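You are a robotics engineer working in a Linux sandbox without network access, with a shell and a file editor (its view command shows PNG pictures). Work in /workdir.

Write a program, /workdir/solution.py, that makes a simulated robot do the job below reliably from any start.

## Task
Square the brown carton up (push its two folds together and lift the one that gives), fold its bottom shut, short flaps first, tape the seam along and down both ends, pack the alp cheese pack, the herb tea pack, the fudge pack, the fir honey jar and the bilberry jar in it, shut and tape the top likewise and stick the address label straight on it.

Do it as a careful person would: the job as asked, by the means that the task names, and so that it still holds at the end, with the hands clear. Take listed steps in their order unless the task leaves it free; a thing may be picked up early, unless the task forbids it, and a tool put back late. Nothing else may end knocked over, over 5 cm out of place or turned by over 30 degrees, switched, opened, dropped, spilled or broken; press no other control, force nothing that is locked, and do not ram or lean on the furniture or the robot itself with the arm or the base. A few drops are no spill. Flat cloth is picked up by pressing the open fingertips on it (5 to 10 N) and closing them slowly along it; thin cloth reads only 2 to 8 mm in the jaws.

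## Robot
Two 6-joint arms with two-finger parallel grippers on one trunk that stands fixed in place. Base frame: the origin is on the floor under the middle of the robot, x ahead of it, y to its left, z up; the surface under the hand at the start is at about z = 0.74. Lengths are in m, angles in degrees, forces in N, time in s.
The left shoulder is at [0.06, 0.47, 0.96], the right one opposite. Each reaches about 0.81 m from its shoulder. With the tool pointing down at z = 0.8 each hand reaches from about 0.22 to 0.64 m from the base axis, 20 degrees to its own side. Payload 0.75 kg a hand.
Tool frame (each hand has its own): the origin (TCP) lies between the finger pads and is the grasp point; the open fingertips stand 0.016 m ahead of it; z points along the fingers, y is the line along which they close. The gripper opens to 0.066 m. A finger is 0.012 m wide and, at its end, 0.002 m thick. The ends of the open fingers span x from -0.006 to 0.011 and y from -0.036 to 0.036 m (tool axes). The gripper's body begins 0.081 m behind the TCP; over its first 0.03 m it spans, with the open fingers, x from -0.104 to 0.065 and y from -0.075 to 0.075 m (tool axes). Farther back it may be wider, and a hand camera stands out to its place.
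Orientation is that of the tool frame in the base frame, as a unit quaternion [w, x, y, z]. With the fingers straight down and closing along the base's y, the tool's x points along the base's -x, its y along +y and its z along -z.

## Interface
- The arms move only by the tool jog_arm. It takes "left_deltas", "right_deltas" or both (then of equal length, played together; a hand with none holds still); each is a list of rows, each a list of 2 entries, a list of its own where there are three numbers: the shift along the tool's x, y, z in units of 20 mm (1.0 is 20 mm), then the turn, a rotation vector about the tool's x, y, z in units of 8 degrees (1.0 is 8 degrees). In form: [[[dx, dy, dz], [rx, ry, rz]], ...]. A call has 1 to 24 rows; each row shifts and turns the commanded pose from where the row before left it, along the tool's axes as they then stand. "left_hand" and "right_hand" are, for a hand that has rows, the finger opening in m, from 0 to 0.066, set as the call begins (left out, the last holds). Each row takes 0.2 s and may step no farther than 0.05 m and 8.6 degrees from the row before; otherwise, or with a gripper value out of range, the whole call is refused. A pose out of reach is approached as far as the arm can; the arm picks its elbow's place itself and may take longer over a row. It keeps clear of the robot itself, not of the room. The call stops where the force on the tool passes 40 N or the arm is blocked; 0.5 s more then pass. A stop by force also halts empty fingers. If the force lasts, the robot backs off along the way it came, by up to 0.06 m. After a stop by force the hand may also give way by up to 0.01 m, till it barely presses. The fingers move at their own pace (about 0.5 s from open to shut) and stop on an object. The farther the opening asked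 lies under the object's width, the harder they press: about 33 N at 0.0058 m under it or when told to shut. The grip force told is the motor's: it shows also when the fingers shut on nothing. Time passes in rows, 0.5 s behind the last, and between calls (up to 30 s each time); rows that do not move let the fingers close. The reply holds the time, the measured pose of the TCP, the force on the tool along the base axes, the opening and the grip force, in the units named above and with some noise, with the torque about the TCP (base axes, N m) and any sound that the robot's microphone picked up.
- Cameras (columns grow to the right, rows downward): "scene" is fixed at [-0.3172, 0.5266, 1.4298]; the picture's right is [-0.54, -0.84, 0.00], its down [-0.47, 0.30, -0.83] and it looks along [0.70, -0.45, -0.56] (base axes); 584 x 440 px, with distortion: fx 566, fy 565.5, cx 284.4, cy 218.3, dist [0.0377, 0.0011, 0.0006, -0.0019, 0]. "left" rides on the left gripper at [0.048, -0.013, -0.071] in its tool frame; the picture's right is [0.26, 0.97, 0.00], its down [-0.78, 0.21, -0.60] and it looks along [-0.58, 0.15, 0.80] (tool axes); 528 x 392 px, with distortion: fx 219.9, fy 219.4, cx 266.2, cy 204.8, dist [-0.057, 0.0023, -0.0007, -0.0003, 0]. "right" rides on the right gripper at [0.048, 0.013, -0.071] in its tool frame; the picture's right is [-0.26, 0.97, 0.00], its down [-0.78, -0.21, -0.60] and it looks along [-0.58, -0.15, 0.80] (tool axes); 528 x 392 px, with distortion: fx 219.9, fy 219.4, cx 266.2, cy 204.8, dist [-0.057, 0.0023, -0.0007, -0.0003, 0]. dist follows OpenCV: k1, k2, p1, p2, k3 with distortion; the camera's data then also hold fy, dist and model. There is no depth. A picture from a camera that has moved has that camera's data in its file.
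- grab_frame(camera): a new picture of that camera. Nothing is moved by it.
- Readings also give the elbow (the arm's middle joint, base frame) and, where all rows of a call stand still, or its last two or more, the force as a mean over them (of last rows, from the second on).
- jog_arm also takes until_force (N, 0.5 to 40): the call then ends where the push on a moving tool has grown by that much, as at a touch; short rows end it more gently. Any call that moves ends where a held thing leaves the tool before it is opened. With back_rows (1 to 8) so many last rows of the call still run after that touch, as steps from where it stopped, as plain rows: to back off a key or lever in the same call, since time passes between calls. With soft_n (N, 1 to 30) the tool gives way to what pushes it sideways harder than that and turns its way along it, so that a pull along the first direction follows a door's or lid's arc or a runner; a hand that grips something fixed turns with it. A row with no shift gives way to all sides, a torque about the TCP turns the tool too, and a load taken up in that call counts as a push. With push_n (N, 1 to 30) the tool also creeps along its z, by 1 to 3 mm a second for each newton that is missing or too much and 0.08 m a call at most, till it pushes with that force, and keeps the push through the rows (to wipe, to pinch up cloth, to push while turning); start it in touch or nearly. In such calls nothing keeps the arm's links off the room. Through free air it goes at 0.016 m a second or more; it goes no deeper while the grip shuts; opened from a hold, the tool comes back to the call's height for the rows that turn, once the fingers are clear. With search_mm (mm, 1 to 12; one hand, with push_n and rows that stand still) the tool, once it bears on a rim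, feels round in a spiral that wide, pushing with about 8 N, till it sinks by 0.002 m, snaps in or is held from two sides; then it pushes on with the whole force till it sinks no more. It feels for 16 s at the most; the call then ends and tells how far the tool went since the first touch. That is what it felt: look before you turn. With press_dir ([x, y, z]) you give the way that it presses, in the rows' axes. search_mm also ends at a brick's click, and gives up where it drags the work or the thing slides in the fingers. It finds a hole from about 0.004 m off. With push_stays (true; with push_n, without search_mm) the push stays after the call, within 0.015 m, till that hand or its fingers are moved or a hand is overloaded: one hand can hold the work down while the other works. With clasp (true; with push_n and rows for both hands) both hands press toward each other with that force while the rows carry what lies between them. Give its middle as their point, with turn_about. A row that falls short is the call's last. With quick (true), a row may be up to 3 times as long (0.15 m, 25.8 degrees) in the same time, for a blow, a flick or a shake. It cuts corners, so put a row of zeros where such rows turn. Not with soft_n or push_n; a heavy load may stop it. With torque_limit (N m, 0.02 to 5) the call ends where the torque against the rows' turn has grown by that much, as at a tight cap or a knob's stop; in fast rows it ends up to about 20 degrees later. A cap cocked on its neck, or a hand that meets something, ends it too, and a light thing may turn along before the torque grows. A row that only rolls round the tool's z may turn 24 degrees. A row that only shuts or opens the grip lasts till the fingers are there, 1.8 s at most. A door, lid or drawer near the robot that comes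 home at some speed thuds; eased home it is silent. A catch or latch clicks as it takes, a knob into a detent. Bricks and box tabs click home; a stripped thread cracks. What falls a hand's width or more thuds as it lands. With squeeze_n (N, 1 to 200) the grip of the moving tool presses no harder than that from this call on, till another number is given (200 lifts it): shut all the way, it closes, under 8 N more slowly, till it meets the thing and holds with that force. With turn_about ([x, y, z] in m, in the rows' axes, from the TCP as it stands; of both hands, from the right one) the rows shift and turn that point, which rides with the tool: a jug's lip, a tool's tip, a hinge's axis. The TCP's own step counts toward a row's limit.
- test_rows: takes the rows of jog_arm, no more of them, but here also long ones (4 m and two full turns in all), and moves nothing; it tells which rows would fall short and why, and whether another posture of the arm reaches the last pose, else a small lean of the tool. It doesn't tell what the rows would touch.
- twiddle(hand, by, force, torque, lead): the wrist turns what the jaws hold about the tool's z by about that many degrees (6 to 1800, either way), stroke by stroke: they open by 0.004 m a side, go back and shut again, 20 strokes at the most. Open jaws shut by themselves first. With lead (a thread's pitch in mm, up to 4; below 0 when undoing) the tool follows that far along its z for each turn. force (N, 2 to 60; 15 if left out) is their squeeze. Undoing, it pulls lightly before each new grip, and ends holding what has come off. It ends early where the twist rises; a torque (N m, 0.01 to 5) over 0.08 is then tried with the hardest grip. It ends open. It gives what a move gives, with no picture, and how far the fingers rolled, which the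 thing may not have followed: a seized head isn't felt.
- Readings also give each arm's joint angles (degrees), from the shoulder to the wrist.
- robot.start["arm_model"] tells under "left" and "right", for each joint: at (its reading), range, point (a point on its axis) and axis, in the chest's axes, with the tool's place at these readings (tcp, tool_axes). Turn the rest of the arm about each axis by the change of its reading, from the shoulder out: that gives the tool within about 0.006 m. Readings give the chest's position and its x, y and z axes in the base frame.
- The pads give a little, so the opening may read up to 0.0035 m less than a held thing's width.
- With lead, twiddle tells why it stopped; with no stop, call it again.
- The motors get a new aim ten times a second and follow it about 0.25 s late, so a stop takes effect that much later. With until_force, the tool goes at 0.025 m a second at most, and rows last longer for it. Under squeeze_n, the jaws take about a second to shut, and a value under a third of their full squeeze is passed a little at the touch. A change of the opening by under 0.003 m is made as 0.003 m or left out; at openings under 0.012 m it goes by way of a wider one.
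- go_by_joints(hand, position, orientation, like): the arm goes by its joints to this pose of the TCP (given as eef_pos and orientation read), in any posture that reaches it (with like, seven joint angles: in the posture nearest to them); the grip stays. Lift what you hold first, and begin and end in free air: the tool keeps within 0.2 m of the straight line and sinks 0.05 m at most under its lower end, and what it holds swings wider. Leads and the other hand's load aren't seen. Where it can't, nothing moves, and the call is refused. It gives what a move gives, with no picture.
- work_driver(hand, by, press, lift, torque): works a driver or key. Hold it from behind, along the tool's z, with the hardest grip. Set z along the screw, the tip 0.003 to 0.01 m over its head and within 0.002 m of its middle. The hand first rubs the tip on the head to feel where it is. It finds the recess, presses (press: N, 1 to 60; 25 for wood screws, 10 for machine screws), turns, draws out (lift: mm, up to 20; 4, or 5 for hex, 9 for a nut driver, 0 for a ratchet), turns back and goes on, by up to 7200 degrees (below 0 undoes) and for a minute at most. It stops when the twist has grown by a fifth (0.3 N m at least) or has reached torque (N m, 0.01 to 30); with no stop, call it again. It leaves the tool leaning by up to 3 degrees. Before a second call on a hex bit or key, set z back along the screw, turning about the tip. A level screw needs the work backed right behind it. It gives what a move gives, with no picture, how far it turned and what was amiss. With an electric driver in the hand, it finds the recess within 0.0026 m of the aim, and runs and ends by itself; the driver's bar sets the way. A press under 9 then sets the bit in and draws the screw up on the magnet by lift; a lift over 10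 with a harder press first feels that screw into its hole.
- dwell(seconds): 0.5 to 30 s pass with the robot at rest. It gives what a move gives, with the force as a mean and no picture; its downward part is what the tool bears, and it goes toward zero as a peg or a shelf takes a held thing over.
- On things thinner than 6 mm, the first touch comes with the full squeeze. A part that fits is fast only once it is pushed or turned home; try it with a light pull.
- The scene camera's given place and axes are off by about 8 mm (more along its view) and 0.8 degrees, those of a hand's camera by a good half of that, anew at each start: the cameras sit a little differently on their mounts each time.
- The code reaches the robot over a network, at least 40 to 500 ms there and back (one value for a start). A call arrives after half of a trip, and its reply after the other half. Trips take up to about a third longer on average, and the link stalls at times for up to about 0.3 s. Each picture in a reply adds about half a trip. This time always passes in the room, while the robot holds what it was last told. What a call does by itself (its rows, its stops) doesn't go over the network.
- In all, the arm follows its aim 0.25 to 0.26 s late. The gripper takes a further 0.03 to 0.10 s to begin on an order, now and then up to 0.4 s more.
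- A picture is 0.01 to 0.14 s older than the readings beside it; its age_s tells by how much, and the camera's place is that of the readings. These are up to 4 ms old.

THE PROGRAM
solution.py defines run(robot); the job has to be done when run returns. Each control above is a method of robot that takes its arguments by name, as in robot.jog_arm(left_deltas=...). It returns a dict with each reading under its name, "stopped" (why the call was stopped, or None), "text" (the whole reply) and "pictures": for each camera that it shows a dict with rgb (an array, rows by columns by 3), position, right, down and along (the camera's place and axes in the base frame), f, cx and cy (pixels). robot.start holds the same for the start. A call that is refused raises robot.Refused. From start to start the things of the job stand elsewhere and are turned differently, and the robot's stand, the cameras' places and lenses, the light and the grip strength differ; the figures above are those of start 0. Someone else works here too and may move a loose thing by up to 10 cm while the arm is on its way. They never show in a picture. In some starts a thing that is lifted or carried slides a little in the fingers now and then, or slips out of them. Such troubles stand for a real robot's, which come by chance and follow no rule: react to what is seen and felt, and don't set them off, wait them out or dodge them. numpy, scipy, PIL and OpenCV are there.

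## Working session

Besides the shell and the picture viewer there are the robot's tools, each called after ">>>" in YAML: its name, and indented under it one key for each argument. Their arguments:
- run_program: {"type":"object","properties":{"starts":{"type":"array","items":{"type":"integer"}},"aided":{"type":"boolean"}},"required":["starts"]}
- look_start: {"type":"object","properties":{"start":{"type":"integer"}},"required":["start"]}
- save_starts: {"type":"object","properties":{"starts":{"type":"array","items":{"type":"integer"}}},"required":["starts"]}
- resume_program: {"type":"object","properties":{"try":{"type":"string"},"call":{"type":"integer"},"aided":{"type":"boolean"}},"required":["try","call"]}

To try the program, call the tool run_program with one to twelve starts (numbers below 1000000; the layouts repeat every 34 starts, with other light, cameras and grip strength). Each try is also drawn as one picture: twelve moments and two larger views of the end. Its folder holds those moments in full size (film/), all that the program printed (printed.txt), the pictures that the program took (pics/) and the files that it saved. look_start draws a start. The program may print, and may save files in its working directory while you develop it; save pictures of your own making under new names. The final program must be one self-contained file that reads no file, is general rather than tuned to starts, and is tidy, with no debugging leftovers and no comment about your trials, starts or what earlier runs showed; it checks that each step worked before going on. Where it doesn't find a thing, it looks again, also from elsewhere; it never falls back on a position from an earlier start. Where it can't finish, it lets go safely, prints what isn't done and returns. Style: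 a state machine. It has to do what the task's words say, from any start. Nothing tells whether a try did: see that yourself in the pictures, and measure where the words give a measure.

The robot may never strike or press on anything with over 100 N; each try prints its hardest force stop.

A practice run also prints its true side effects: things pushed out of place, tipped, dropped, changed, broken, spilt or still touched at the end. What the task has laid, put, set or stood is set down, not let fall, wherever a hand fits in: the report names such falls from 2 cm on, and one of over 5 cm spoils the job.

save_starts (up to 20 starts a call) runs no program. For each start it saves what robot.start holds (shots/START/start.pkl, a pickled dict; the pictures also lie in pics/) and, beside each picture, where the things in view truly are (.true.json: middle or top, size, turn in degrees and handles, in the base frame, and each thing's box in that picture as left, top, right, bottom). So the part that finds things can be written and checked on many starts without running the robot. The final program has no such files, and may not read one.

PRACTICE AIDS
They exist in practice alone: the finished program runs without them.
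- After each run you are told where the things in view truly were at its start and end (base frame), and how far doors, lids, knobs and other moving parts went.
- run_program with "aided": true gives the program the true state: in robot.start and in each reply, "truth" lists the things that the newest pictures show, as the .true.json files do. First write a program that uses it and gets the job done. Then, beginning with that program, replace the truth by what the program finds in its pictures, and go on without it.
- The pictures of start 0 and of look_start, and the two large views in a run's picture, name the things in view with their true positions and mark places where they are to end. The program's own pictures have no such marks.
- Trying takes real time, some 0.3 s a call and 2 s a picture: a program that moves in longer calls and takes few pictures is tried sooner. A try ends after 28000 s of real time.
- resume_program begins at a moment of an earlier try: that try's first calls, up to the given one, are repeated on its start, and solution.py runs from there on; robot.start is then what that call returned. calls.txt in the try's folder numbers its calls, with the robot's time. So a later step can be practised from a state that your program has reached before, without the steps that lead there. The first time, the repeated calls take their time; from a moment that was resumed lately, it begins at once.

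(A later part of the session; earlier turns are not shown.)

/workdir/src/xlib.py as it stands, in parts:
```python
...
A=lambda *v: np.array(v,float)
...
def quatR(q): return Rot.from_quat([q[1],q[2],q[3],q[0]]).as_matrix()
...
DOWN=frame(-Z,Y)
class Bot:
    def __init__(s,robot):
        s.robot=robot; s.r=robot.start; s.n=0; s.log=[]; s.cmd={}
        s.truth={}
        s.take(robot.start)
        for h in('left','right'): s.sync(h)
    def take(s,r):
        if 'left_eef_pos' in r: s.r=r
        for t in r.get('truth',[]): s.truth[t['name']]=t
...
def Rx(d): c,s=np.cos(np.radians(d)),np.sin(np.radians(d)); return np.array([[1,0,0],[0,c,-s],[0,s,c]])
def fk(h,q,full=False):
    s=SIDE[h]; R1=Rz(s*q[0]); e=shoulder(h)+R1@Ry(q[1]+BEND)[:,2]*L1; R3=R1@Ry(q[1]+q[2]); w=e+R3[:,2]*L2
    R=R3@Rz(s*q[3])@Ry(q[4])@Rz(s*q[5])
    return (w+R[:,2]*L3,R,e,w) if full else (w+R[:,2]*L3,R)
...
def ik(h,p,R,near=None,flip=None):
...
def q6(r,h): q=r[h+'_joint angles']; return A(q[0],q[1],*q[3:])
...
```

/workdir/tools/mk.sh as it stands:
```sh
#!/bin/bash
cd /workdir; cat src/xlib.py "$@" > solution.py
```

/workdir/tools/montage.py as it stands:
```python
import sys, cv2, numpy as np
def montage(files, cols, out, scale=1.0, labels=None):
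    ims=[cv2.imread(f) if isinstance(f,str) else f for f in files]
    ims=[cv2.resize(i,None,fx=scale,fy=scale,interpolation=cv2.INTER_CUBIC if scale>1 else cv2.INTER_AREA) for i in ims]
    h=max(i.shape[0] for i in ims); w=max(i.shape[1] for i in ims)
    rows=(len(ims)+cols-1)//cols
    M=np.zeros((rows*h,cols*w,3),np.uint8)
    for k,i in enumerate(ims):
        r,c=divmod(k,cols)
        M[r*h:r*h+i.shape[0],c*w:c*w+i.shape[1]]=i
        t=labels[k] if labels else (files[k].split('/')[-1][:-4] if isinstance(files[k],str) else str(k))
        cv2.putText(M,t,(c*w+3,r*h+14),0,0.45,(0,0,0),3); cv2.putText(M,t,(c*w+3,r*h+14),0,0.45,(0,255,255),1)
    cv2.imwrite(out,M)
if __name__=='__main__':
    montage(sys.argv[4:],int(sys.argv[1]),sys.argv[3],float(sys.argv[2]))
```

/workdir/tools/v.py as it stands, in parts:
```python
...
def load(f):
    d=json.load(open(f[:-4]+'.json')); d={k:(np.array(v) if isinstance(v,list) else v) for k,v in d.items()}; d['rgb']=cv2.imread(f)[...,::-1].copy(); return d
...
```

```bash
cd /workdir; python3 - <<'E'
s=open('src/xlib.py').read()
a=s.index('class Bot:'); b=s.index('CAM={')
new='''FRIC=A(0.1,0.95,0.48,0.15,0.15,0.1)
class Bot:
    def __init__(s,robot,dq=None):
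        s.robot=robot; s.r=robot.start; s.n=0; s.log=[]; s.truth={}; s.T0=time.time()
        s.dq=dq or {'left':np.zeros(6),'right':np.zeros(6)}
        s.qc={}; s.qt={}; s.dir={}
        s.take(robot.start)
        for h in('left','right'): s.sync(h)
    def take(s,r):
        if 'left_eef_pos' in r: s.r=r
        for t in r.get('truth',[]): s.truth[t['name']]=t
        return r
    def qm(s,h): return ik(h,A(*s.r[h+'_eef_pos']),quatR(s.r[h+'_orientation']),q6(s.r,h))[0]
    def pose(s,h): return fk(h,s.qm(h)+s.dq[h])
    def aim(s,h): return fk(h,s.qt[h])
    def sync(s,h): s.qc[h]=s.qm(h); s.qt[h]=s.qc[h]+s.dq[h]; s.dir[h]=np.zeros(6)
    def force(s,h): return A(*s.r.get(h+'_mean force',s.r[h+'_contact_force']))
    def show(s,tag='',hands=('left','right')):
        o=f"[{s.n}] {tag}"
        for h in hands:
            p,R=s.pose(h); pc,Rc=s.aim(h)
            o+=f" |{h[0]} p={p.round(3)} e={((p-pc)*1000).round(0)} {np.degrees(Rot.from_matrix(R@Rc.T).as_rotvec()).round(0)} F={s.force(h).round(0)} g={s.r[h+'_finger_gap']}"
        if s.r['stopped']: o+=' STOP'
        for k in s.r:
            if 'sound' in k or 'hear' in k: o+=f' {k}:{s.r[k]}'
        print(' '.join(o.split()).replace('[ ','[').replace('. ',' ').replace('.]',']'))
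    def parts(s):
        cur={t['name']:t for t in s.last_truth()}
        print('   ',' '.join(f"{n[13:].replace(' flap','').replace(' bottom','B').replace(' top','T').replace(' wall','W')}={t['now']:.0f}" for n,t in sorted(cur.items()) if 'now' in t), *[cur['brown carton'][k] for k in('centre','yaw','tilt')] if 'brown carton' in cur else '')
    def last_truth(s): return s.r.get('truth',[])
    def pic(s,*cams):
        out=[]
        for c in cams:
            r=s.take(s.robot.grab_frame(camera=c)); s.n+=1
            out.append(r['pictures'][c])
            if 'truth' in r: s.r['truth']=r['truth']
            s.log.append(dict(n=s.n,cam=c,pic=r['pictures'][c],truth=r.get('truth'),read={k:v for k,v in s.r.items() if k not in('pictures','truth')}))
        return out[0] if len(out)==1 else out
    def save(s): pickle.dump(s.log,open('log.pkl','wb'))
    def path(s,way,step=0.03,turn=6.5,hold=0,free=False,**kw):
        """way: {hand:[(p,R),...]} equal lengths"""
        hs=list(way); seq={h:[] for h in hs}; cur={h:s.aim(h) for h in hs}
        for k in range(len(way[hs[0]])):
            n=1
            for h in hs:
                p,R=way[h][k]; p0,R0=cur[h]
                n=max(n,int(np.ceil(np.linalg.norm(p-p0)/step-1e-6)),int(np.ceil(np.degrees(Rot.from_matrix(R@R0.T).magnitude())/turn-1e-6)))
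            for h in hs:
                p,R=way[h][k]; p0,R0=cur[h]; w=Rot.from_matrix(R@R0.T).as_rotvec()
                seq[h]+=[(p0+(p-p0)*i/n,Rot.from_rotvec(w*i/n).as_matrix()@R0) for i in range(1,n+1)]
                cur[h]=(p,R)
        Q={}
        for h in hs:
            q=s.qt[h]; Q[h]=[]
            for i,(p,R) in enumerate(seq[h]+[cur[h]]*hold):
                q,m=ik(h,p,R,q); Q[h].append(q)
                if m<0: s.save(); raise RuntimeError(f'unreachable {h} row {i}/{len(seq[h])} {p} q={q} m={m}')
        return s.play(Q,free,**kw)
    def play(s,Q,free=False,**kw):
        hs=list(Q); N=len(Q[hs[0]]); q0={h:s.qt[h] for h in hs}
        for a in range(0,N,24):
            args=dict(kw)
            for h in hs:
                rows=[]; p0,R0=fk(h,s.qc[h])
                for q in Q[h][a:a+24]:
                    s.dir[h]=np.clip(s.dir[h]+np.clip((q-s.qt[h])/0.15,-1,1),-1,1); s.qt[h]=q
                    s.qc[h]=q-s.dq[h]+FRIC*s.dir[h]; p,R=fk(h,s.qc[h])
                    rows.append([(R0.T@(p-p0)/0.02).tolist(),(np.degrees(Rot.from_matrix(R0.T@R).as_rotvec())/8).tolist()]); p0,R0=p,R
                args[h+'_deltas']=rows
            s.take(s.robot.jog_arm(**args)); s.n+=1
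            s.log.append(dict(n=s.n,qt=dict(s.qt),dir=dict(s.dir),read={k:v for k,v in s.r.items() if k not in('pictures',)}))
            if s.r['stopped']:
                print('stopped:',s.r['stopped'][:120])
                for h in hs: s.sync(h)
                return False
        if free:
            for h in hs: s.qc[h]=s.qc[h]+0.7*(s.qm(h)+s.dq[h]-s.qt[h])
        return True
    def jgo(s,goal,hold=1,**kw):
        """joint-space move; goal {hand:q}"""
        n=1
        while True:
            Q={h:[s.qt[h]+(goal[h]-s.qt[h])*i/n for i in range(n+1)] for h in goal}; ok=True
            for h in goal:
                F=[fk(h,q) for q in Q[h]]
                for (p0,R0),(p1,R1) in zip(F,F[1:]): ok&=np.linalg.norm(p1-p0)<0.032 and np.degrees(Rot.from_matrix(R0.T@R1).magnitude())<6.8
                ok&=np.abs(goal[h]-s.qt[h]).max()/n<12
            if ok: break
            n+=1
        return s.play({h:Q[h][1:]+[goal[h]]*hold for h in goal},True,**kw)
    def go(s,h,p,R=None,gap=None,**kw):
        if gap is not None: kw[h+'_hand']=gap
        return s.path({h:[(A(*p),s.aim(h)[1] if R is None else R)]},**kw)
    def by(s,h,d,**kw): return s.go(h,s.aim(h)[0]+A(*d),**kw)
    def grip(s,h,gap,**kw): return s.go(h,s.aim(h)[0],gap=gap,hold=3,**kw)
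    def both(s,l,r,**kw): return s.path({'left':[l],'right':[r]},**kw)
def tip(p,R): return A(*p)-0.016*R[:,2],R
DQ1={'left':A(-1.4,-0.4,0.5,3.6,-0.1,-1.7),'right':A(-0.9,0.7,-0.6,2.3,0.4,0.4)}
'''
open('src/xlib.py','w').write(s[:a]+new+s[b:])
E
cat > exp/e2.py <<'E'
def run(robot):
    b=Bot(robot,DQ1)
    RL=Rx(-12)@DOWN; RR=Rx(25)@DOWN
    b.both(tip((0.418,0.222,0.84),RL),tip((0.40,-0.222,0.84),RR),left_hand=0.0,right_hand=0.0,hold=1,free=True); b.show()
    for z in(0.76,0.745,0.74,0.736,0.732,0.738):
        b.both(tip((0.418,0.222,z),RL),tip((0.40,-0.222,z),RR),hold=2,step=0.01,free=z>0.75); b.show(z)
    b.both(tip((0.418,0.206,0.739),RL),tip((0.40,-0.208,0.739),RR),hold=2,step=0.005); b.show('in'); b.parts()
    for y in(-0.202,-0.196,-0.19):
        b.go('right',*tip((0.40,y,0.739),RR),hold=2,step=0.005); b.show(y); b.parts()
    b.pic('right','left','scene')
    for a in (5,10,20,30,45,60,75,90):
        b.go('right',*tip(A(0.4,-0.19,0.739)+0.16*A(0,1-np.cos(np.radians(a)),np.sin(np.radians(a))),RR),step=0.01,hold=2); b.show(a); b.parts()
        if a in(20,60,90): b.pic('right','scene')
    b.save(); print('\n'*1500)
E
tools/mk.sh exp/e2.py
```

```text
(no output)
```

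>>> run_program:
  starts: [1]
  aided: true

```text
start 1: the program ran to its end; ended at 41 s after 28 calls; force stops 0; side effects: w carton right is still touched; w carton left is still touched; picture: runs/007_start1/film.png
truly, at the start (base frame, m): brown carton middle [0.418, 0.085, 0.742], turned -90.0 degrees; alp cheese pack middle [0.353, 0.302, 0.761], turned 19.0 degrees; brown carton inside top [0.368, 0.085, 0.828], turned -90.0 degrees; herb tea pack middle [0.52, 0.42, 0.762], turned -135.0 degrees; fudge pack middle [0.486, 0.273, 0.756], turned 155.0 degrees; fir honey jar middle [0.382, 0.494, 0.764], turned -117.0 degrees; bilberry jar middle [0.268, 0.436, 0.764], turned 41.0 degrees; address label middle [0.393, -0.45, 0.815], turned -90.0 degrees; brown carton back bottom flap middle [0.319, -0.085, 0.752], turned to 0.0 degrees (shut 90.0, open 0.0); brown carton back wall middle [0.418, -0.085, 0.752], turned to 178.0 degrees (shut 90.0, open 0.0); brown carton front bottom flap middle [0.319, 0.085, 0.742], turned to 0.0 degrees (shut 90.0, open 0.0); brown carton left bottom flap middle [0.323, 0.12, 0.749], turned to 0.0 degrees (shut 90.0, open 0.0); brown carton left wall middle [0.418, 0.12, 0.749], turned to 2.0 degrees (shut 90.0, open 0.0); brown carton back top flap middle [0.517, -0.085, 0.752], turned to 0.0 degrees (shut 90.0, open 0.0); brown carton front top flap middle [0.517, 0.085, 0.742], turned to 0.0 degrees (shut 90.0, open 0.0); brown carton left top flap middle [0.513, 0.12, 0.749], turned to 0.0 degrees (shut 90.0, open 0.0)
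truly, at the end (base frame, m): brown carton middle [0.446, 0.111, 0.787], turned -79.0 degrees; alp cheese pack middle [0.353, 0.302, 0.761], turned 19.0 degrees; brown carton inside top [0.391, 0.134, 0.867], turned -79.0 degrees; herb tea pack middle [0.52, 0.42, 0.762], turned -135.0 degrees; fudge pack middle [0.485, 0.276, 0.756], turned 156.0 degrees; fir honey jar middle [0.382, 0.494, 0.764], turned -117.0 degrees; bilberry jar middle [0.268, 0.436, 0.764], turned 41.0 degrees; address label middle [0.393, -0.45, 0.815], turned -90.0 degrees; brown carton left wall middle [0.439, 0.146, 0.78], turned to 2.0 degrees (shut 90.0, open 0.0); brown carton right wall middle [0.483, -0.074, 0.868], turned to 2.0 degrees (shut 90.0, open 0.0); brown carton right bottom flap middle [0.39, -0.092, 0.867], turned to -0.0 degrees (shut 90.0, open 0.0); brown carton left top flap middle [0.532, 0.164, 0.78], turned to 0.0 degrees (shut 90.0, open 0.0); brown carton left bottom flap middle [0.346, 0.127, 0.78], turned to 0.0 degrees (shut 90.0, open 0.0); brown carton back wall middle [0.476, -0.039, 0.861], turned to 178.0 degrees (shut 90.0, open 0.0); brown carton back bottom flap middle [0.379, -0.059, 0.861], turned to 0.0 degrees (shut 90.0, open 0.0); brown carton front top flap middle [0.543, 0.131, 0.787], turned to 0.0 degrees (shut 90.0, open 0.0)
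truly, parts that move: brown carton back bottom flap turns from 90 (shut) to 0 (open) degrees: 0 at the start, 0 to 0 on the way, 0 at the end; brown carton back wall turns from 90 (shut) to 0 (open) degrees: 178 at the start, 178 to 178 on the way, 178 at the end; brown carton front bottom flap turns from 90 (shut) to 0 (open) degrees: 0 at the start, 0 to 0 on the way, 0 at the end; brown carton left bottom flap turns from 90 (shut) to 0 (open) degrees: 0 at the start, 0 to 0 on the way, 0 at the end; brown carton left wall turns from 90 (shut) to 0 (open) degrees: 2 at the start, 2 to 2 on the way, 2 at the end; brown carton back top flap turns from 90 (shut) to 0 (open) degrees: 0 at the start, 0 to 0 on the way, 0 at the end; brown carton front top flap turns from 90 (shut) to 0 (open) degrees: 0 at the start, 0 to 0 on the way, 0 at the end; brown carton left top flap turns from 90 (shut) to 0 (open) degrees: 0 at the start, 0 to 0 on the way, 0 at the end
nded pose is now the measured o
[22] 60 |l p=[0.424 0.215 0.756] e=[6 5 2] [0 0 1] F=[-2 2 2] g=0.0 |r p=[0.442 -0.188 0.88 ] e=[0 0 0] [0 0 0] F=[3 -1 1] g=0.0 STOP
    backB=0 backW=178 leftB=0 leftT=0 leftW=2 rightB=-0 rightW=2 [0.432, 0.094, 0.779] -84.0 18
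stopped: stopped in row 11 (right hand): the arm was blocked (hand on something outside); the commanded pose is now the measured 
[25] 75 |l p=[0.426 0.222 0.757] e=[8 13 2] [1 1 1] F=[-2 2 2] g=0.0 |r p=[0.461 -0.174 0.9 ] e=[0 0 0] [0 0 0] F=[2 0 1] g=0.0 STOP
    backB=0 backW=178 frontT=0 leftB=0 leftT=0 leftW=2 rightB=-0 rightW=2 [0.439, 0.103, 0.784] -81.0 21
stopped: stopped in row 11 (right hand): the arm was blocked (hand on something outside); the commanded pose is now the measured 
[26] 90 |l p=[0.427 0.229 0.756] e=[9 19 2] [1 1 1] F=[-3 2 2] g=0.0 |r p=[0.479 -0.162 0.909] e=[0 0 0] [0 0 0] F=[4 0 0] g=0.0 STOP
    backB=0 backW=178 frontT=0 leftB=0 leftT=0 leftW=2 rightB=-0 rightW=2 [0.446, 0.111, 0.787] -79.0 22
```

```bash
cd /workdir; cat > tools/last.sh <<'E'
#!/bin/bash
# usage: last.sh [cols scale pattern]  prints log of newest run; montage of pics
cd /workdir; d=$(ls -dt runs/* | head -1); echo $d; grep -v '^\s*$' $d/printed.txt | cut -c1-260
if [ -n "$1" ]; then python3 tools/montage.py $1 $2 tmp/m.png $(ls $d/pics/*${3}*.png | grep -v '/000_' | tail -${4:-40}); fi
E
chmod +x tools/last.sh; tools/last.sh 3 0.9
```

```text
runs/007_start1
[1] |l p=[0.418 0.226 0.853] e=[0 1 -2] [0 0 0] F=[-2 2 1] g=0.0 |r p=[0.397 -0.228 0.855] e=[-3 1 0] [1 0 -0] F=[3 2 -0] g=0.0
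[2] 0.76 |l p=[0.415 0.227 0.774] e=[-3 1 -2] [0 0 -0] F=[1 -0 1] g=0.0 |r p=[0.401 -0.229 0.774] e=[1 -0 -0] [0 0 -1] F=[1 -0 1] g=0.0
[3] 0.745 |l p=[0.414 0.227 0.758] e=[-4 2 -3] [0 1 -0] F=[-2 1 2] g=0.0 |r p=[0.4 -0.222 0.77 ] e=[0 7 11] [1 -1 1] F=[-6 1 17] g=0.0
[4] 0.74 |l p=[0.414 0.227 0.756] e=[-4 2 1] [0 1 -0] F=[-9 7 12] g=0.0 |r p=[0.398 -0.226 0.756] e=[-2 3 1] [0 0 1] F=[-5 -0 6] g=0.0
[5] 0.736 |l p=[0.414 0.227 0.756] e=[-4 2 5] [0 1 -0] F=[-12 10 19] g=0.0 |r p=[0.399 -0.226 0.751] e=[-1 3 1] [0 -0 0] F=[-5 -2 5] g=0.0
[6] 0.732 |l p=[0.414 0.227 0.756] e=[-4 2 8] [0 1 -0] F=[-17 13 25] g=0.0 |r p=[0.399 -0.226 0.751] e=[-1 3 5] [0 -0 1] F=[-11 -7 14] g=0.0
[7] 0.738 |l p=[0.414 0.227 0.756] e=[-4 2 3] [0 1 -0] F=[-13 9 19] g=0.0 |r p=[0.399 -0.226 0.751] e=[-1 3 -1] [0 0 0] F=[-3 -1 5] g=0.0
[8] in |l p=[0.423 0.213 0.756] e=[5 4 2] [0 0 0] F=[-6 8 8] g=0.0 |r p=[0.399 -0.214 0.754] e=[-1 1 0] [-0 -0 0] F=[-3 -2 2] g=0.0
    backB=0 backW=178 frontB=0 frontT=0 leftB=0 leftT=0 leftW=2 [0.418, 0.085, 0.742] -90.0 0
[9] -0.202 |l p=[0.423 0.213 0.756] e=[5 3 2] [0 0 -0] F=[-3 7 6] g=0.0 |r p=[0.4 -0.209 0.753] e=[-0 -0 -0] [-0 -0 0] F=[-4 -5 4] g=0.0
    backB=0 backW=178 frontB=0 frontT=0 leftB=0 leftT=0 leftW=2 [0.419, 0.087, 0.742] -90.0 0
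[10] -0.196 |l p=[0.423 0.213 0.756] e=[5 4 2] [0 0 -0] F=[-4 8 8] g=0.0 |r p=[0.402 -0.209 0.753] e=[2 -6 -0] [-1 -0 0] F=[-7 -11 7] g=0.0
    backB=0 backW=178 frontB=0 frontT=0 leftB=0 leftT=0 leftW=2 [0.419, 0.087, 0.742] -90.0 0
[11] -0.19 |l p=[0.423 0.213 0.756] e=[5 4 2] [0 0 -0] F=[-5 10 11] g=0.0 |r p=[0.404 -0.208 0.753] e=[4 -12 -0] [-1 -0 0] F=[-8 -19 11] g=0.0
    backB=0 backW=178 frontB=0 frontT=0 leftB=0 leftT=0 leftW=2 [0.42, 0.088, 0.742] -90.0 0
[15] 5 |l p=[0.424 0.213 0.756] e=[6 4 2] [0 0 -0] F=[-5 10 12] g=0.0 |r p=[0.402 -0.208 0.761] e=[2 -12 -7] [-1 0 0] F=[0 -12 -4] g=0.0
    backB=0 backW=178 leftB=0 leftT=0 leftW=2 rightB=-0 rightW=2 [0.42, 0.088, 0.744] -90.0 1
[16] 10 |l p=[0.424 0.214 0.756] e=[6 4 2] [0 0 -0] F=[-5 10 11] g=0.0 |r p=[0.403 -0.207 0.773] e=[3 -13 -8] [-1 0 0] F=[-2 -16 -3] g=0.0
    backB=0 backW=178 leftB=0 leftT=0 leftW=2 rightB=-0 rightW=2 [0.42, 0.088, 0.748] -90.0 3
[17] 20 |l p=[0.424 0.214 0.756] e=[6 4 2] [0 0 -0] F=[-5 10 11] g=0.0 |r p=[0.404 -0.205 0.8 ] e=[4 -18 -8] [-2 0 0] F=[-2 -18 -2] g=0.0
    backB=0 backW=178 leftB=0 leftT=0 leftW=2 rightB=-0 rightW=2 [0.42, 0.088, 0.755] -90.0 7
[20] 30 |l p=[0.424 0.214 0.756] e=[6 5 2] [0 0 0] F=[-5 11 12] g=0.0 |r p=[0.41 -0.201 0.826] e=[10 -26 -8] [-2 -0 -1] F=[-3 -25 1] g=0.0
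    backB=0 backW=178 leftB=0 leftT=0 leftW=2 rightB=-0 rightW=2 [0.422, 0.089, 0.763] -89.0 10
[21] 45 |l p=[0.424 0.215 0.756] e=[6 6 1] [1 0 0] F=[-5 12 13] g=0.0 |r p=[0.427 -0.192 0.864] e=[27 -43 -3] [-2 -1 -3] F=[-0 -29 3] g=0.0
    backB=0 backW=178 leftB=0 leftT=0 leftW=2 rightB=-0 rightW=2 [0.428, 0.092, 0.774] -86.0 16
stopped: stopped in row 5 (right hand): the arm was blocked (hand on something outside); the commanded pose is now the measured o
[22] 60 |l p=[0.424 0.215 0.756] e=[6 5 2] [0 0 1] F=[-2 2 2] g=0.0 |r p=[0.442 -0.188 0.88 ] e=[0 0 0] [0 0 0] F=[3 -1 1] g=0.0 STOP
    backB=0 backW=178 leftB=0 leftT=0 leftW=2 rightB=-0 rightW=2 [0.432, 0.094, 0.779] -84.0 18
stopped: stopped in row 11 (right hand): the arm was blocked (hand on something outside); the commanded pose is now the measured 
[25] 75 |l p=[0.426 0.222 0.757] e=[8 13 2] [1 1 1] F=[-2 2 2] g=0.0 |r p=[0.461 -0.174 0.9 ] e=[0 0 0] [0 0 0] F=[2 0 1] g=0.0 STOP
    backB=0 backW=178 frontT=0 leftB=0 leftT=0 leftW=2 rightB=-0 rightW=2 [0.439, 0.103, 0.784] -81.0 21
stopped: stopped in row 11 (right hand): the arm was blocked (hand on something outside); the commanded pose is now the measured 
[26] 90 |l p=[0.427 0.229 0.756] e=[9 19 2] [1 1 1] F=[-3 2 2] g=0.0 |r p=[0.479 -0.162 0.909] e=[0 0 0] [0 0 0] F=[4 0 0] g=0.0 STOP
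    backB=0 backW=178 frontT=0 leftB=0 leftT=0 leftW=2 rightB=-0 rightW=2 [0.446, 0.111, 0.787] -79.0 22
```

View /workdir/tmp/m.png

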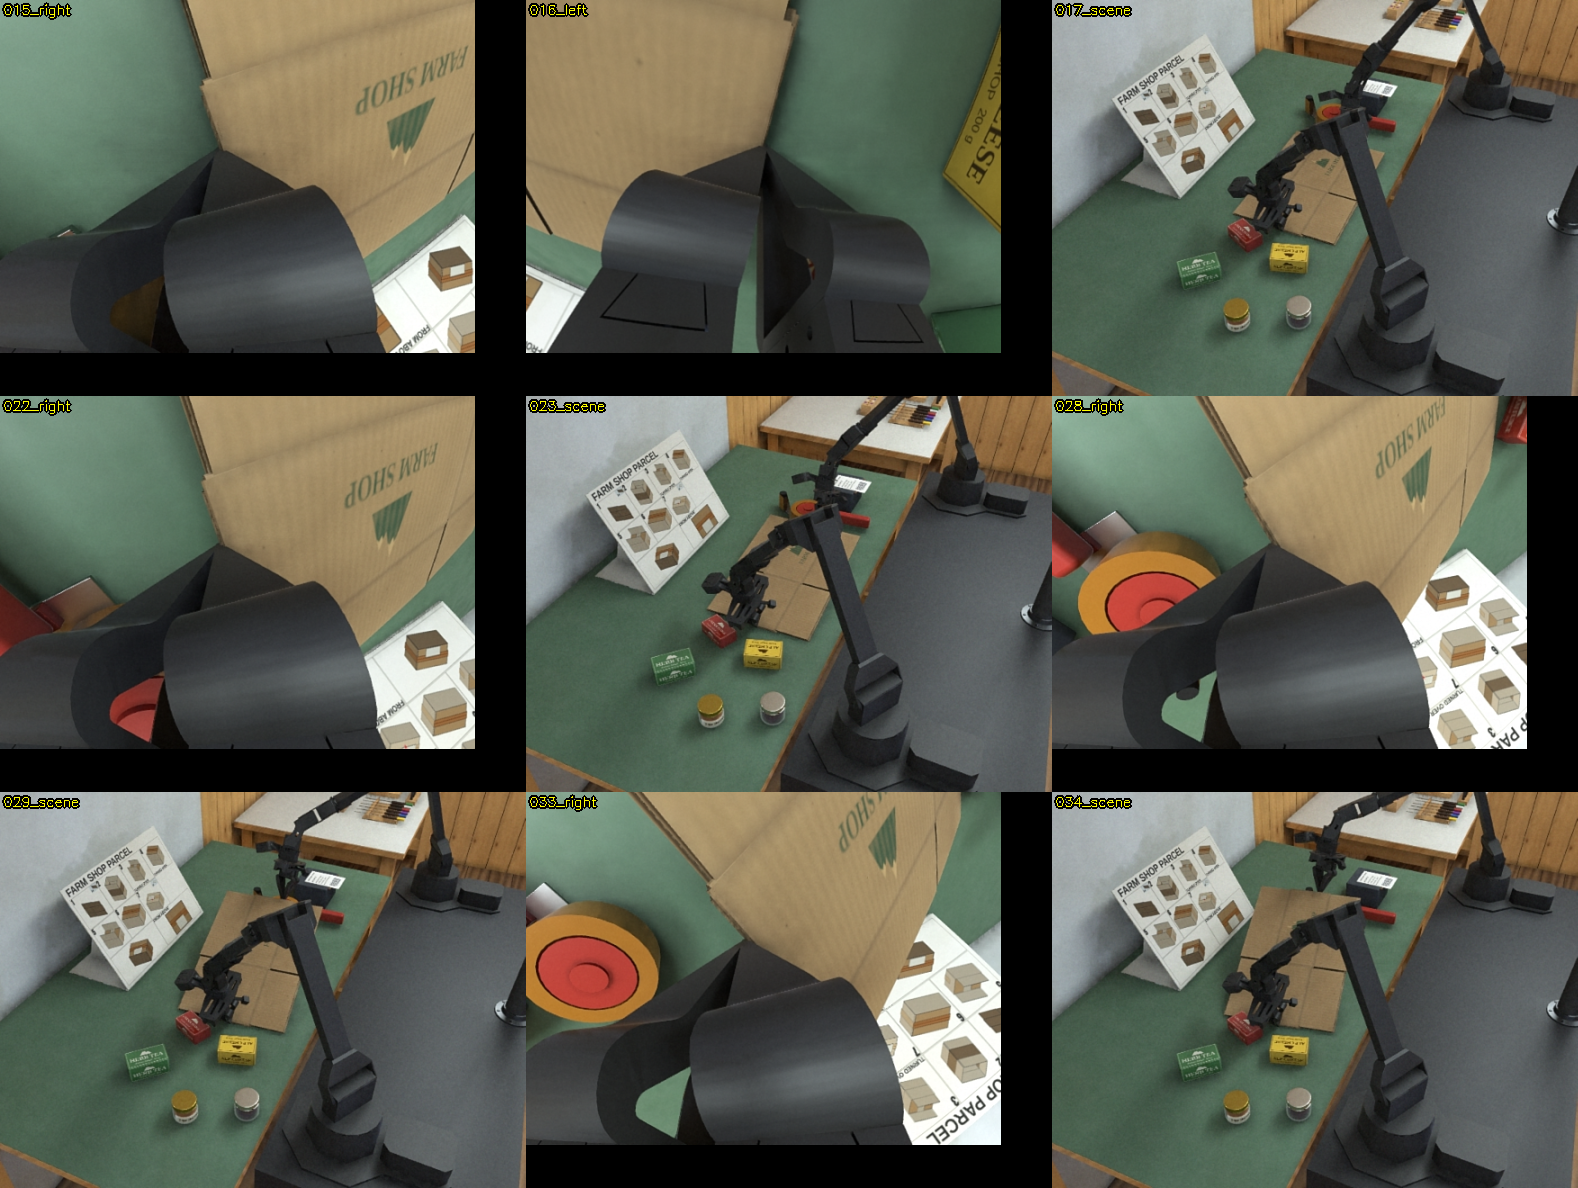

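```bash
cd /workdir; python3 - <<'E'
s=open('src/xlib.py').read()
s=s.replace("def save(s): pickle.dump(s.log,open('log.pkl','wb'))","def save(s): pickle.dump(s.log,open('log.pkl','wb')); print(' '*6000)")
open('src/xlib.py','w').write(s)
E
cat > exp/e2.py <<'E'
def run(robot):
    b=Bot(robot,DQ1)
    for k,(tl,tr,zl,zr) in enumerate([(32,0,0.7395,0.741),(32,12,0.7395,0.741),(0,0,0.7395,0.741),(32,30,0.7395,0.746)]):
        c=b.truth['brown carton']; yc=c['centre'][1]-0.085
        RL=Rx(-tl)@DOWN; RR=Rx(tr)@DOWN; xl=0.41; xr=0.39
        b.both(tip((xl,yc+0.215,0.81),RL),tip((xr,yc-0.215,0.81),RR),left_hand=0.0,right_hand=0.0,hold=1,free=True)
        b.both(tip((xl,yc+0.215,zl),RL),tip((xr,yc-0.215,zr),RR),hold=2,step=0.015); b.show((tl,tr)); 
        b.both(tip((xl,yc+0.193,zl),RL),tip((xr,yc-0.193,zr),RR),hold=2,step=0.005); b.show('in'); 
        b.both(tip((xl,yc+0.184,zl),RL),tip((xr,yc-0.184,zr),RR),hold=2,step=0.005); b.show('in'); b.pic('scene'); b.parts()
        for z in(0.012,0.03):
            b.go('right',*tip((xr,yc-0.182,zr+z),RR),hold=2,step=0.005); b.show(z); b.parts()
        b.pic('right','left')
        if b.truth['brown carton left wall']['now']>3: break
        b.go('right',*tip((xr,yc-0.19,zr+0.003),RR),step=0.005)
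        b.both(tip((xl,yc+0.215,0.745),RL),tip((xr,yc-0.215,0.745),RR),step=0.01)
        b.both(tip((xl,yc+0.215,0.81),RL),tip((xr,yc-0.215,0.81),RR),free=True); b.pic('scene')
    b.save()
E
tools/mk.sh exp/e2.py
```

```text
(no output)
```

>>> run_program:
  starts: [1]
  aided: true

```text
start 1: the program ran to its end; ended at 71 s after 48 calls; force stops 1, the hardest at 43 N; side effects: w carton is still touched; w carton right is still touched; w carton back is still touched; w carton left is still touched; picture: runs/008_start1/film.png
truly, at the start (base frame, m): brown carton middle [0.418, 0.085, 0.742], turned -90.0 degrees; alp cheese pack middle [0.353, 0.302, 0.761], turned 19.0 degrees; brown carton inside top [0.368, 0.085, 0.828], turned -90.0 degrees; herb tea pack middle [0.52, 0.42, 0.762], turned -135.0 degrees; fudge pack middle [0.486, 0.273, 0.756], turned 155.0 degrees; fir honey jar middle [0.382, 0.494, 0.764], turned -117.0 degrees; bilberry jar middle [0.268, 0.436, 0.764], turned 41.0 degrees; address label middle [0.393, -0.45, 0.815], turned -90.0 degrees; brown carton back bottom flap middle [0.319, -0.085, 0.752], turned to 0.0 degrees (shut 90.0, open 0.0); brown carton back wall middle [0.418, -0.085, 0.752], turned to 178.0 degrees (shut 90.0, open 0.0); brown carton front bottom flap middle [0.319, 0.085, 0.742], turned to 0.0 degrees (shut 90.0, open 0.0); brown carton left bottom flap middle [0.323, 0.12, 0.749], turned to 0.0 degrees (shut 90.0, open 0.0); brown carton left wall middle [0.418, 0.12, 0.749], turned to 2.0 degrees (shut 90.0, open 0.0); brown carton back top flap middle [0.517, -0.085, 0.752], turned to 0.0 degrees (shut 90.0, open 0.0); brown carton front top flap middle [0.517, 0.085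, 0.742], turned to 0.0 degrees (shut 90.0, open 0.0); brown carton left top flap middle [0.513, 0.12, 0.749], turned to 0.0 degrees (shut 90.0, open 0.0)
truly, at the end (base frame, m): brown carton middle [0.44, 0.103, 0.742], turned -89.0 degrees; alp cheese pack middle [0.352, 0.302, 0.761], turned 19.0 degrees; brown carton inside top [0.391, 0.102, 0.829], turned -89.0 degrees; herb tea pack middle [0.52, 0.42, 0.762], turned -135.0 degrees; fudge pack middle [0.486, 0.273, 0.756], turned 155.0 degrees; fir honey jar middle [0.382, 0.494, 0.764], turned -117.0 degrees; bilberry jar middle [0.268, 0.436, 0.764], turned 41.0 degrees; address label middle [0.393, -0.45, 0.815], turned -90.0 degrees; brown carton left wall middle [0.44, 0.139, 0.761], turned to 10.1 degrees (shut 90.0, open 0.0); brown carton right bottom flap middle [0.347, -0.102, 0.756], turned to 0.0 degrees (shut 90.0, open 0.0); red tape gun middle [0.432, -0.293, 0.769], turned 5.0 degrees; brown carton left bottom flap middle [0.345, 0.138, 0.761], turned to 0.2 degrees (shut 90.0, open 0.0); brown carton back wall middle [0.442, -0.065, 0.776], turned to 169.9 degrees (shut 90.0, open 0.0); brown carton back bottom flap middle [0.343, -0.066, 0.775], turned to 0.1 degrees (shut 90.0, open 0.0); brown carton left top flap middle [0.535, 0.14, 0.761], turned to 0.1 degrees (shut 90.0, open 0.0); brown carton front bottom flap middle [0.342, 0.102, 0.742], turned to 0.2 degrees (shut 90.0, open 0.0)
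truly, parts that move: brown carton back bottom flap turns from 90 (shut) to 0 (open) degrees: 0 at the start, 0 to 0.1 on the way, 0.1 at the end; brown carton back wall turns from 90 (shut) to 0 (open) degrees: 178 at the start, 169.9 to 178 on the way, 169.9 at the end; brown carton front bottom flap turns from 90 (shut) to 0 (open) degrees: 0 at the start, 0 to 0.2 on the way, 0.2 at the end; brown carton left bottom flap turns from 90 (shut) to 0 (open) degrees: 0 at the start, 0 to 0.2 on the way, 0.2 at the end; brown carton left wall turns from 90 (shut) to 0 (open) degrees: 2 at the start, 2 to 10.1 on the way, 10.1 at the end; brown carton back top flap turns from 90 (shut) to 0 (open) degrees: 0 at the start, 0 to 0.2 on the way, 0.2 at the end; brown carton front top flap turns from 90 (shut) to 0 (open) degrees: 0 at the start, 0 to 0.2 on the way, 0.1 at the end; brown carton left top flap turns from 90 (shut) to 0 (open) degrees: 0 at the start, 0 to 0.2 on the way, 0.1 at the end
```

```bash
cd /workdir; tools/last.sh 4 0.8 t
```

```text
runs/008_start1
[2] (32, 0) |l p=[0.411 0.223 0.755] e=[1 -1 2] [-0 -0 0] F=[-5 3 5] g=0.0 |r p=[0.39 -0.216 0.756] e=[-0 -1 -1] [0 0 0] F=[0 -1 1] g=0.0
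[3] in |l p=[0.42 0.216 0.755] e=[10 15 2] [0 -0 1] F=[-8 22 17] g=0.0 |r p=[0.393 -0.207 0.754] e=[3 -14 -3] [-1 0 -0] F=[-7 -17 6] g=0.0
stopped: stopped in row 3 (left hand): the force on the tool passed its limit at 43 N (the readings are from after the stop); the
[4] in |l p=[0.42 0.216 0.755] e=[0 0 0] [0 0 0] F=[-0 2 1] g=0.0 |r p=[0.395 -0.207 0.754] e=[0 0 0] [0 0 0] F=[1 0 0] g=0.0 STOP
    backB=0 backW=178 frontB=0 frontT=0 leftB=0 leftT=0 leftW=2 [0.425, 0.087, 0.744] -90.0 1
[6] 0.012 |l p=[0.422 0.22 0.755] e=[2 4 -0] [0 0 0] F=[-1 7 6] g=0.0 |r p=[0.39 -0.202 0.758] e=[0 -20 -11] [-2 1 -1] F=[-1 -15 -3] g=0.0
    backB=0 backW=178 frontB=0 frontT=0 leftB=0 leftT=0 leftW=2 [0.425, 0.09, 0.745] -91.0 1
[7] 0.03 |l p=[0.423 0.221 0.755] e=[3 5 -0] [0 0 0] F=[-0 7 5] g=0.0 |r p=[0.391 -0.2 0.777] e=[1 -18 -10] [-2 1 -1] F=[-1 -14 -2] g=0.0
    backB=0 backW=178 frontB=0 frontT=0 leftB=0 leftT=0 leftW=2 [0.425, 0.091, 0.75] -91.0 2
[15] (32, 12) |l p=[0.413 0.228 0.757] e=[3 -1 4] [-0 -0 0] F=[-3 1 2] g=0.0 |r p=[0.388 -0.214 0.757] e=[-2 -1 1] [0 0 -0] F=[0 1 2] g=0.0
[16] in |l p=[0.418 0.22 0.755] e=[8 12 2] [0 -1 1] F=[-5 16 6] g=0.0 |r p=[0.393 -0.204 0.757] e=[3 -14 -0] [-1 0 -1] F=[-7 -17 8] g=0.0
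[17] in |l p=[0.422 0.219 0.755] e=[12 21 2] [1 -1 2] F=[-6 26 12] g=0.0 |r p=[0.396 -0.204 0.756] e=[6 -23 -0] [-2 1 -1] F=[-11 -28 15] g=0.0
    backB=0 backT=0 backW=178 frontB=0 leftB=0 leftT=0 leftW=2 [0.43, 0.089, 0.742] -91.0 0
[19] 0.012 |l p=[0.423 0.219 0.755] e=[13 20 2] [1 -1 2] F=[-5 24 10] g=0.0 |r p=[0.394 -0.204 0.757] e=[4 -25 -11] [-2 1 -1] F=[-2 -21 -3] g=0.0
    backB=0 backT=0 backW=178 frontB=0 leftB=0 leftT=0 leftW=2 [0.43, 0.089, 0.742] -91.0 0
[20] 0.03 |l p=[0.423 0.219 0.755] e=[13 20 2] [1 -1 2] F=[-4 25 10] g=0.0 |r p=[0.394 -0.203 0.778] e=[4 -24 -9] [-2 1 -1] F=[-2 -21 -2] g=0.0
    backB=0 backT=0 backW=178 frontB=0 leftB=0 leftT=0 leftW=2 [0.431, 0.089, 0.748] -91.0 3
[28] (0, 0) |l p=[0.41 0.234 0.758] e=[0 1 3] [0 -0 0] F=[-1 2 8] g=0.0 |r p=[0.389 -0.197 0.758] e=[-1 -0 1] [-0 -0 -0] F=[1 1 1] g=0.0
[29] in |l p=[0.416 0.227 0.756] e=[6 16 1] [1 -0 1] F=[-5 18 8] g=0.0 |r p=[0.393 -0.19 0.757] e=[3 -15 0] [-1 1 -0] F=[-9 -19 10] g=0.0
[30] in |l p=[0.419 0.227 0.756] e=[9 25 1] [2 0 1] F=[-7 26 12] g=0.0 |r p=[0.396 -0.189 0.757] e=[6 -23 0] [-2 1 -0] F=[-11 -28 16] g=0.0
    backB=0 backW=178 frontB=0 leftB=0 leftT=0 leftW=2 rightB=0 [0.438, 0.104, 0.742] -89.0 0
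[32] 0.012 |l p=[0.419 0.227 0.756] e=[9 25 1] [2 0 1] F=[-6 25 12] g=0.0 |r p=[0.396 -0.189 0.759] e=[6 -25 -10] [-3 1 -1] F=[-2 -21 -3] g=0.0
    backB=0 backW=178 frontB=0 leftB=0 leftT=0 leftW=2 rightB=0 [0.438, 0.104, 0.742] -89.0 0
[33] 0.03 |l p=[0.42 0.227 0.756] e=[10 25 1] [2 0 1] F=[-4 25 11] g=0.0 |r p=[0.395 -0.189 0.774] e=[5 -25 -13] [-3 1 -1] F=[-2 -20 -2] g=0.0
    backB=0 backW=178 frontB=0 leftB=0 leftT=0 leftW=2 rightB=0 [0.438, 0.104, 0.747] -89.0 2
[41] (32, 30) |l p=[0.412 0.241 0.757] e=[2 -0 4] [-0 0 1] F=[-3 0 4] g=0.0 |r p=[0.388 -0.206 0.759] e=[-2 -1 -0] [-0 0 0] F=[-3 -1 2] g=0.0
[42] in |l p=[0.417 0.232 0.755] e=[7 13 2] [0 -0 1] F=[-6 17 9] g=0.0 |r p=[0.395 -0.195 0.759] e=[5 -12 -1] [-1 -0 -0] F=[-7 -17 7] g=0.0
[43] in |l p=[0.421 0.232 0.755] e=[11 22 2] [0 -0 2] F=[-7 27 16] g=0.0 |r p=[0.399 -0.194 0.759] e=[9 -20 -1] [-1 -0 -1] F=[-9 -29 13] g=0.0
    backB=0 backT=0 backW=178 frontB=0 leftB=0 leftT=0 leftW=2 [0.44, 0.103, 0.742] -90.0 0
[45] 0.012 |l p=[0.421 0.232 0.755] e=[11 21 2] [1 -1 1] F=[-8 28 18] g=0.0 |r p=[0.398 -0.194 0.761] e=[8 -22 -11] [-2 0 -1] F=[-1 -24 -3] g=0.0
    backB=0 backT=0 backW=178 frontB=0 leftB=0 leftT=0 leftW=2 [0.439, 0.103, 0.742] -90.0 0
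[46] 0.03 |l p=[0.421 0.232 0.755] e=[11 21 2] [1 -1 1] F=[-6 27 16] g=0.0 |r p=[0.4 -0.192 0.783] e=[10 -20 -7] [-1 -0 -1] F=[-0 -22 -1] g=0.0
    backB=0 backT=0 backW=170 frontB=0 leftB=0 leftT=0 leftW=10 [0.44, 0.103, 0.742] -89.0 0
```

```bash
cd /workdir; python3 - <<'E'
s=open('src/xlib.py').read()
s=s.replace("dict(n=s.n,qt=dict(s.qt),","dict(n=s.n,qc=dict(s.qc),qt=dict(s.qt),")
s=s.replace("    def take(s,r):","""    def resume(s,run,n):
        L=[e for e in pickle.load(open(f'/workdir/runs/{run}/log.pkl','rb')) if e['n']<=n]
        for e in L:
            if 'qc' in e:
                s.qc,s.qt,s.dir=dict(e['qc']),dict(e['qt']),dict(e['dir']); last=e
            for t in (e.get('truth') or e['read'].get('truth') or []): s.truth[t['name']]=t
        s.n=n; s.log=[last]
        if 'left_eef_pos' not in s.r: s.r=last['read']
        if last['read']['stopped']:
            for h in('left','right'): s.sync(h)
        return s
    def take(s,r):""")
s=s.replace("        for h in('left','right'): s.sync(h)\n    def resume","        if 'left_eef_pos' in s.r:\n            for h in('left','right'): s.sync(h)\n    def resume")
open('src/xlib.py','w').write(s)
E
cat > exp/e2.py <<'E'
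def arc(a): return A(0,-np.cos(np.radians(a)),np.sin(np.radians(a)))
def run(robot):
    b=Bot(robot,DQ1)
    tl,tr,zl,zr=32,30,0.7395,0.746; yc=0
    RL=Rx(-tl)@DOWN; RR=Rx(tr)@DOWN; xl=0.40; xr=0.385
    b.both(tip((xl,yc+0.215,0.81),RL),tip((xr,yc-0.215,0.81),RR),left_hand=0.0,right_hand=0.0,hold=1,free=True)
    b.both(tip((xl,yc+0.215,zl),RL),tip((xr,yc-0.215,zr),RR),hold=2,step=0.015); b.show((tl,tr)); 
    b.both(tip((xl-0.009,yc+0.184,zl),RL),tip((xr-0.009,yc-0.184,zr),RR),hold=2,step=0.005); b.show('in'); b.pic('scene','right'); b.parts()
    H=A(xr,-0.035,0.7435)
    for a,c in((12,0.022),(20,0.012),(30,0.008),(45,0.004),(60,0.003),(75,0.003),(90,0.003),(100,0.003)):
        f=c/0.022
        b.both(tip((xl-0.009*f,0.203-0.019*f,zl),RL),tip(H+arc(a)*(0.17-c)-A(0.009*f,0,0),Rx(30+a*0.3)@DOWN),hold=2,step=0.008); b.show(a); b.parts()
        if a in(12,60,100): b.pic('right','scene')
    for a in(90,80,70,60):
        b.go('right',*tip(H+arc(a)*0.168,Rx(60)@DOWN),hold=2,step=0.008); b.show(a); b.parts()
    b.by('right',(0,-0.1,0.05)); b.parts(); b.pic('right','scene')
    b.by('right',(0,0,0),hold=20); b.parts()
    b.save()
E
tools/mk.sh exp/e2.py
```

```text
(no output)
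```

>>> run_program:
  starts: [1]
  aided: true

```text
start 1: the program ran to its end; ended at 47 s after 27 calls; force stops 7, the hardest at 42 N; side effects: w carton left is still touched; picture: runs/009_start1/film.png
truly, at the start (base frame, m): brown carton middle [0.418, 0.085, 0.742], turned -90.0 degrees; alp cheese pack middle [0.353, 0.302, 0.761], turned 19.0 degrees; brown carton inside top [0.368, 0.085, 0.828], turned -90.0 degrees; herb tea pack middle [0.52, 0.42, 0.762], turned -135.0 degrees; fudge pack middle [0.486, 0.273, 0.756], turned 155.0 degrees; fir honey jar middle [0.382, 0.494, 0.764], turned -117.0 degrees; bilberry jar middle [0.268, 0.436, 0.764], turned 41.0 degrees; address label middle [0.393, -0.45, 0.815], turned -90.0 degrees; brown carton back bottom flap middle [0.319, -0.085, 0.752], turned to 0.0 degrees (shut 90.0, open 0.0); brown carton back wall middle [0.418, -0.085, 0.752], turned to 178.0 degrees (shut 90.0, open 0.0); brown carton front bottom flap middle [0.319, 0.085, 0.742], turned to 0.0 degrees (shut 90.0, open 0.0); brown carton left bottom flap middle [0.323, 0.12, 0.749], turned to 0.0 degrees (shut 90.0, open 0.0); brown carton left wall middle [0.418, 0.12, 0.749], turned to 2.0 degrees (shut 90.0, open 0.0); brown carton back top flap middle [0.517, -0.085, 0.752], turned to 0.0 degrees (shut 90.0, open 0.0); brown carton front top flap middle [0.517, 0.085, 0.742], turned to 0.0 degrees (shut 90.0, open 0.0); brown carton left top flap middle [0.513, 0.12, 0.749], turned to 0.0 degrees (shut 90.0, open 0.0)
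truly, at the end (base frame, m): brown carton middle [0.434, 0.095, 0.742], turned -87.0 degrees; alp cheese pack middle [0.356, 0.299, 0.761], turned 20.0 degrees; brown carton inside top [0.384, 0.093, 0.828], turned -87.0 degrees; herb tea pack middle [0.52, 0.42, 0.762], turned -135.0 degrees; fudge pack middle [0.485, 0.277, 0.756], turned 158.0 degrees; fir honey jar middle [0.382, 0.494, 0.764], turned -117.0 degrees; bilberry jar middle [0.268, 0.436, 0.764], turned 41.0 degrees; address label middle [0.393, -0.45, 0.815], turned -90.0 degrees; brown carton left wall middle [0.432, 0.131, 0.749], turned to 2.0 degrees (shut 90.0, open 0.0); brown carton left bottom flap middle [0.337, 0.125, 0.748], turned to 0.1 degrees (shut 90.0, open 0.0); brown carton left top flap middle [0.527, 0.136, 0.748], turned to 0.1 degrees (shut 90.0, open 0.0); brown carton front bottom flap middle [0.335, 0.09, 0.742], turned to 0.1 degrees (shut 90.0, open 0.0); brown carton front top flap middle [0.533, 0.101, 0.742], turned to -0.0 degrees (shut 90.0, open 0.0); red tape gun middle [0.432, -0.293, 0.769], turned 5.0 degrees; brown carton right bottom flap middle [0.35, -0.114, 0.745], turned to 0.2 degrees (shut 90.0, open 0.0); brown carton right wall middle [0.445, -0.109, 0.745], turned to 2.0 degrees (shut 90.0, open 0.0)
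truly, parts that move: brown carton back bottom flap turns from 90 (shut) to 0 (open) degrees: 0 at the start, -1.2 to 0 on the way, -1.2 at the end; brown carton back wall turns from 90 (shut) to 0 (open) degrees: 178 at the start, 177.9 to 178 on the way, 178 at the end; brown carton front bottom flap turns from 90 (shut) to 0 (open) degrees: 0 at the start, 0 to 0.1 on the way, 0.1 at the end; brown carton left bottom flap turns from 90 (shut) to 0 (open) degrees: 0 at the start, 0 to 0.1 on the way, 0.1 at the end; brown carton left wall turns from 90 (shut) to 0 (open) degrees: 2 at the start, 2 to 2.1 on the way, 2 at the end; brown carton back top flap turns from 90 (shut) to 0 (open) degrees: 0 at the start, 0 to 0 on the way, 0 at the end; brown carton front top flap turns from 90 (shut) to 0 (open) degrees: 0 at the start, 0 to 0 on the way, -0 at the end; brown carton left top flap turns from 90 (shut) to 0 (open) degrees: 0 at the start, 0 to 0.1 on the way, 0.1 at the end
```

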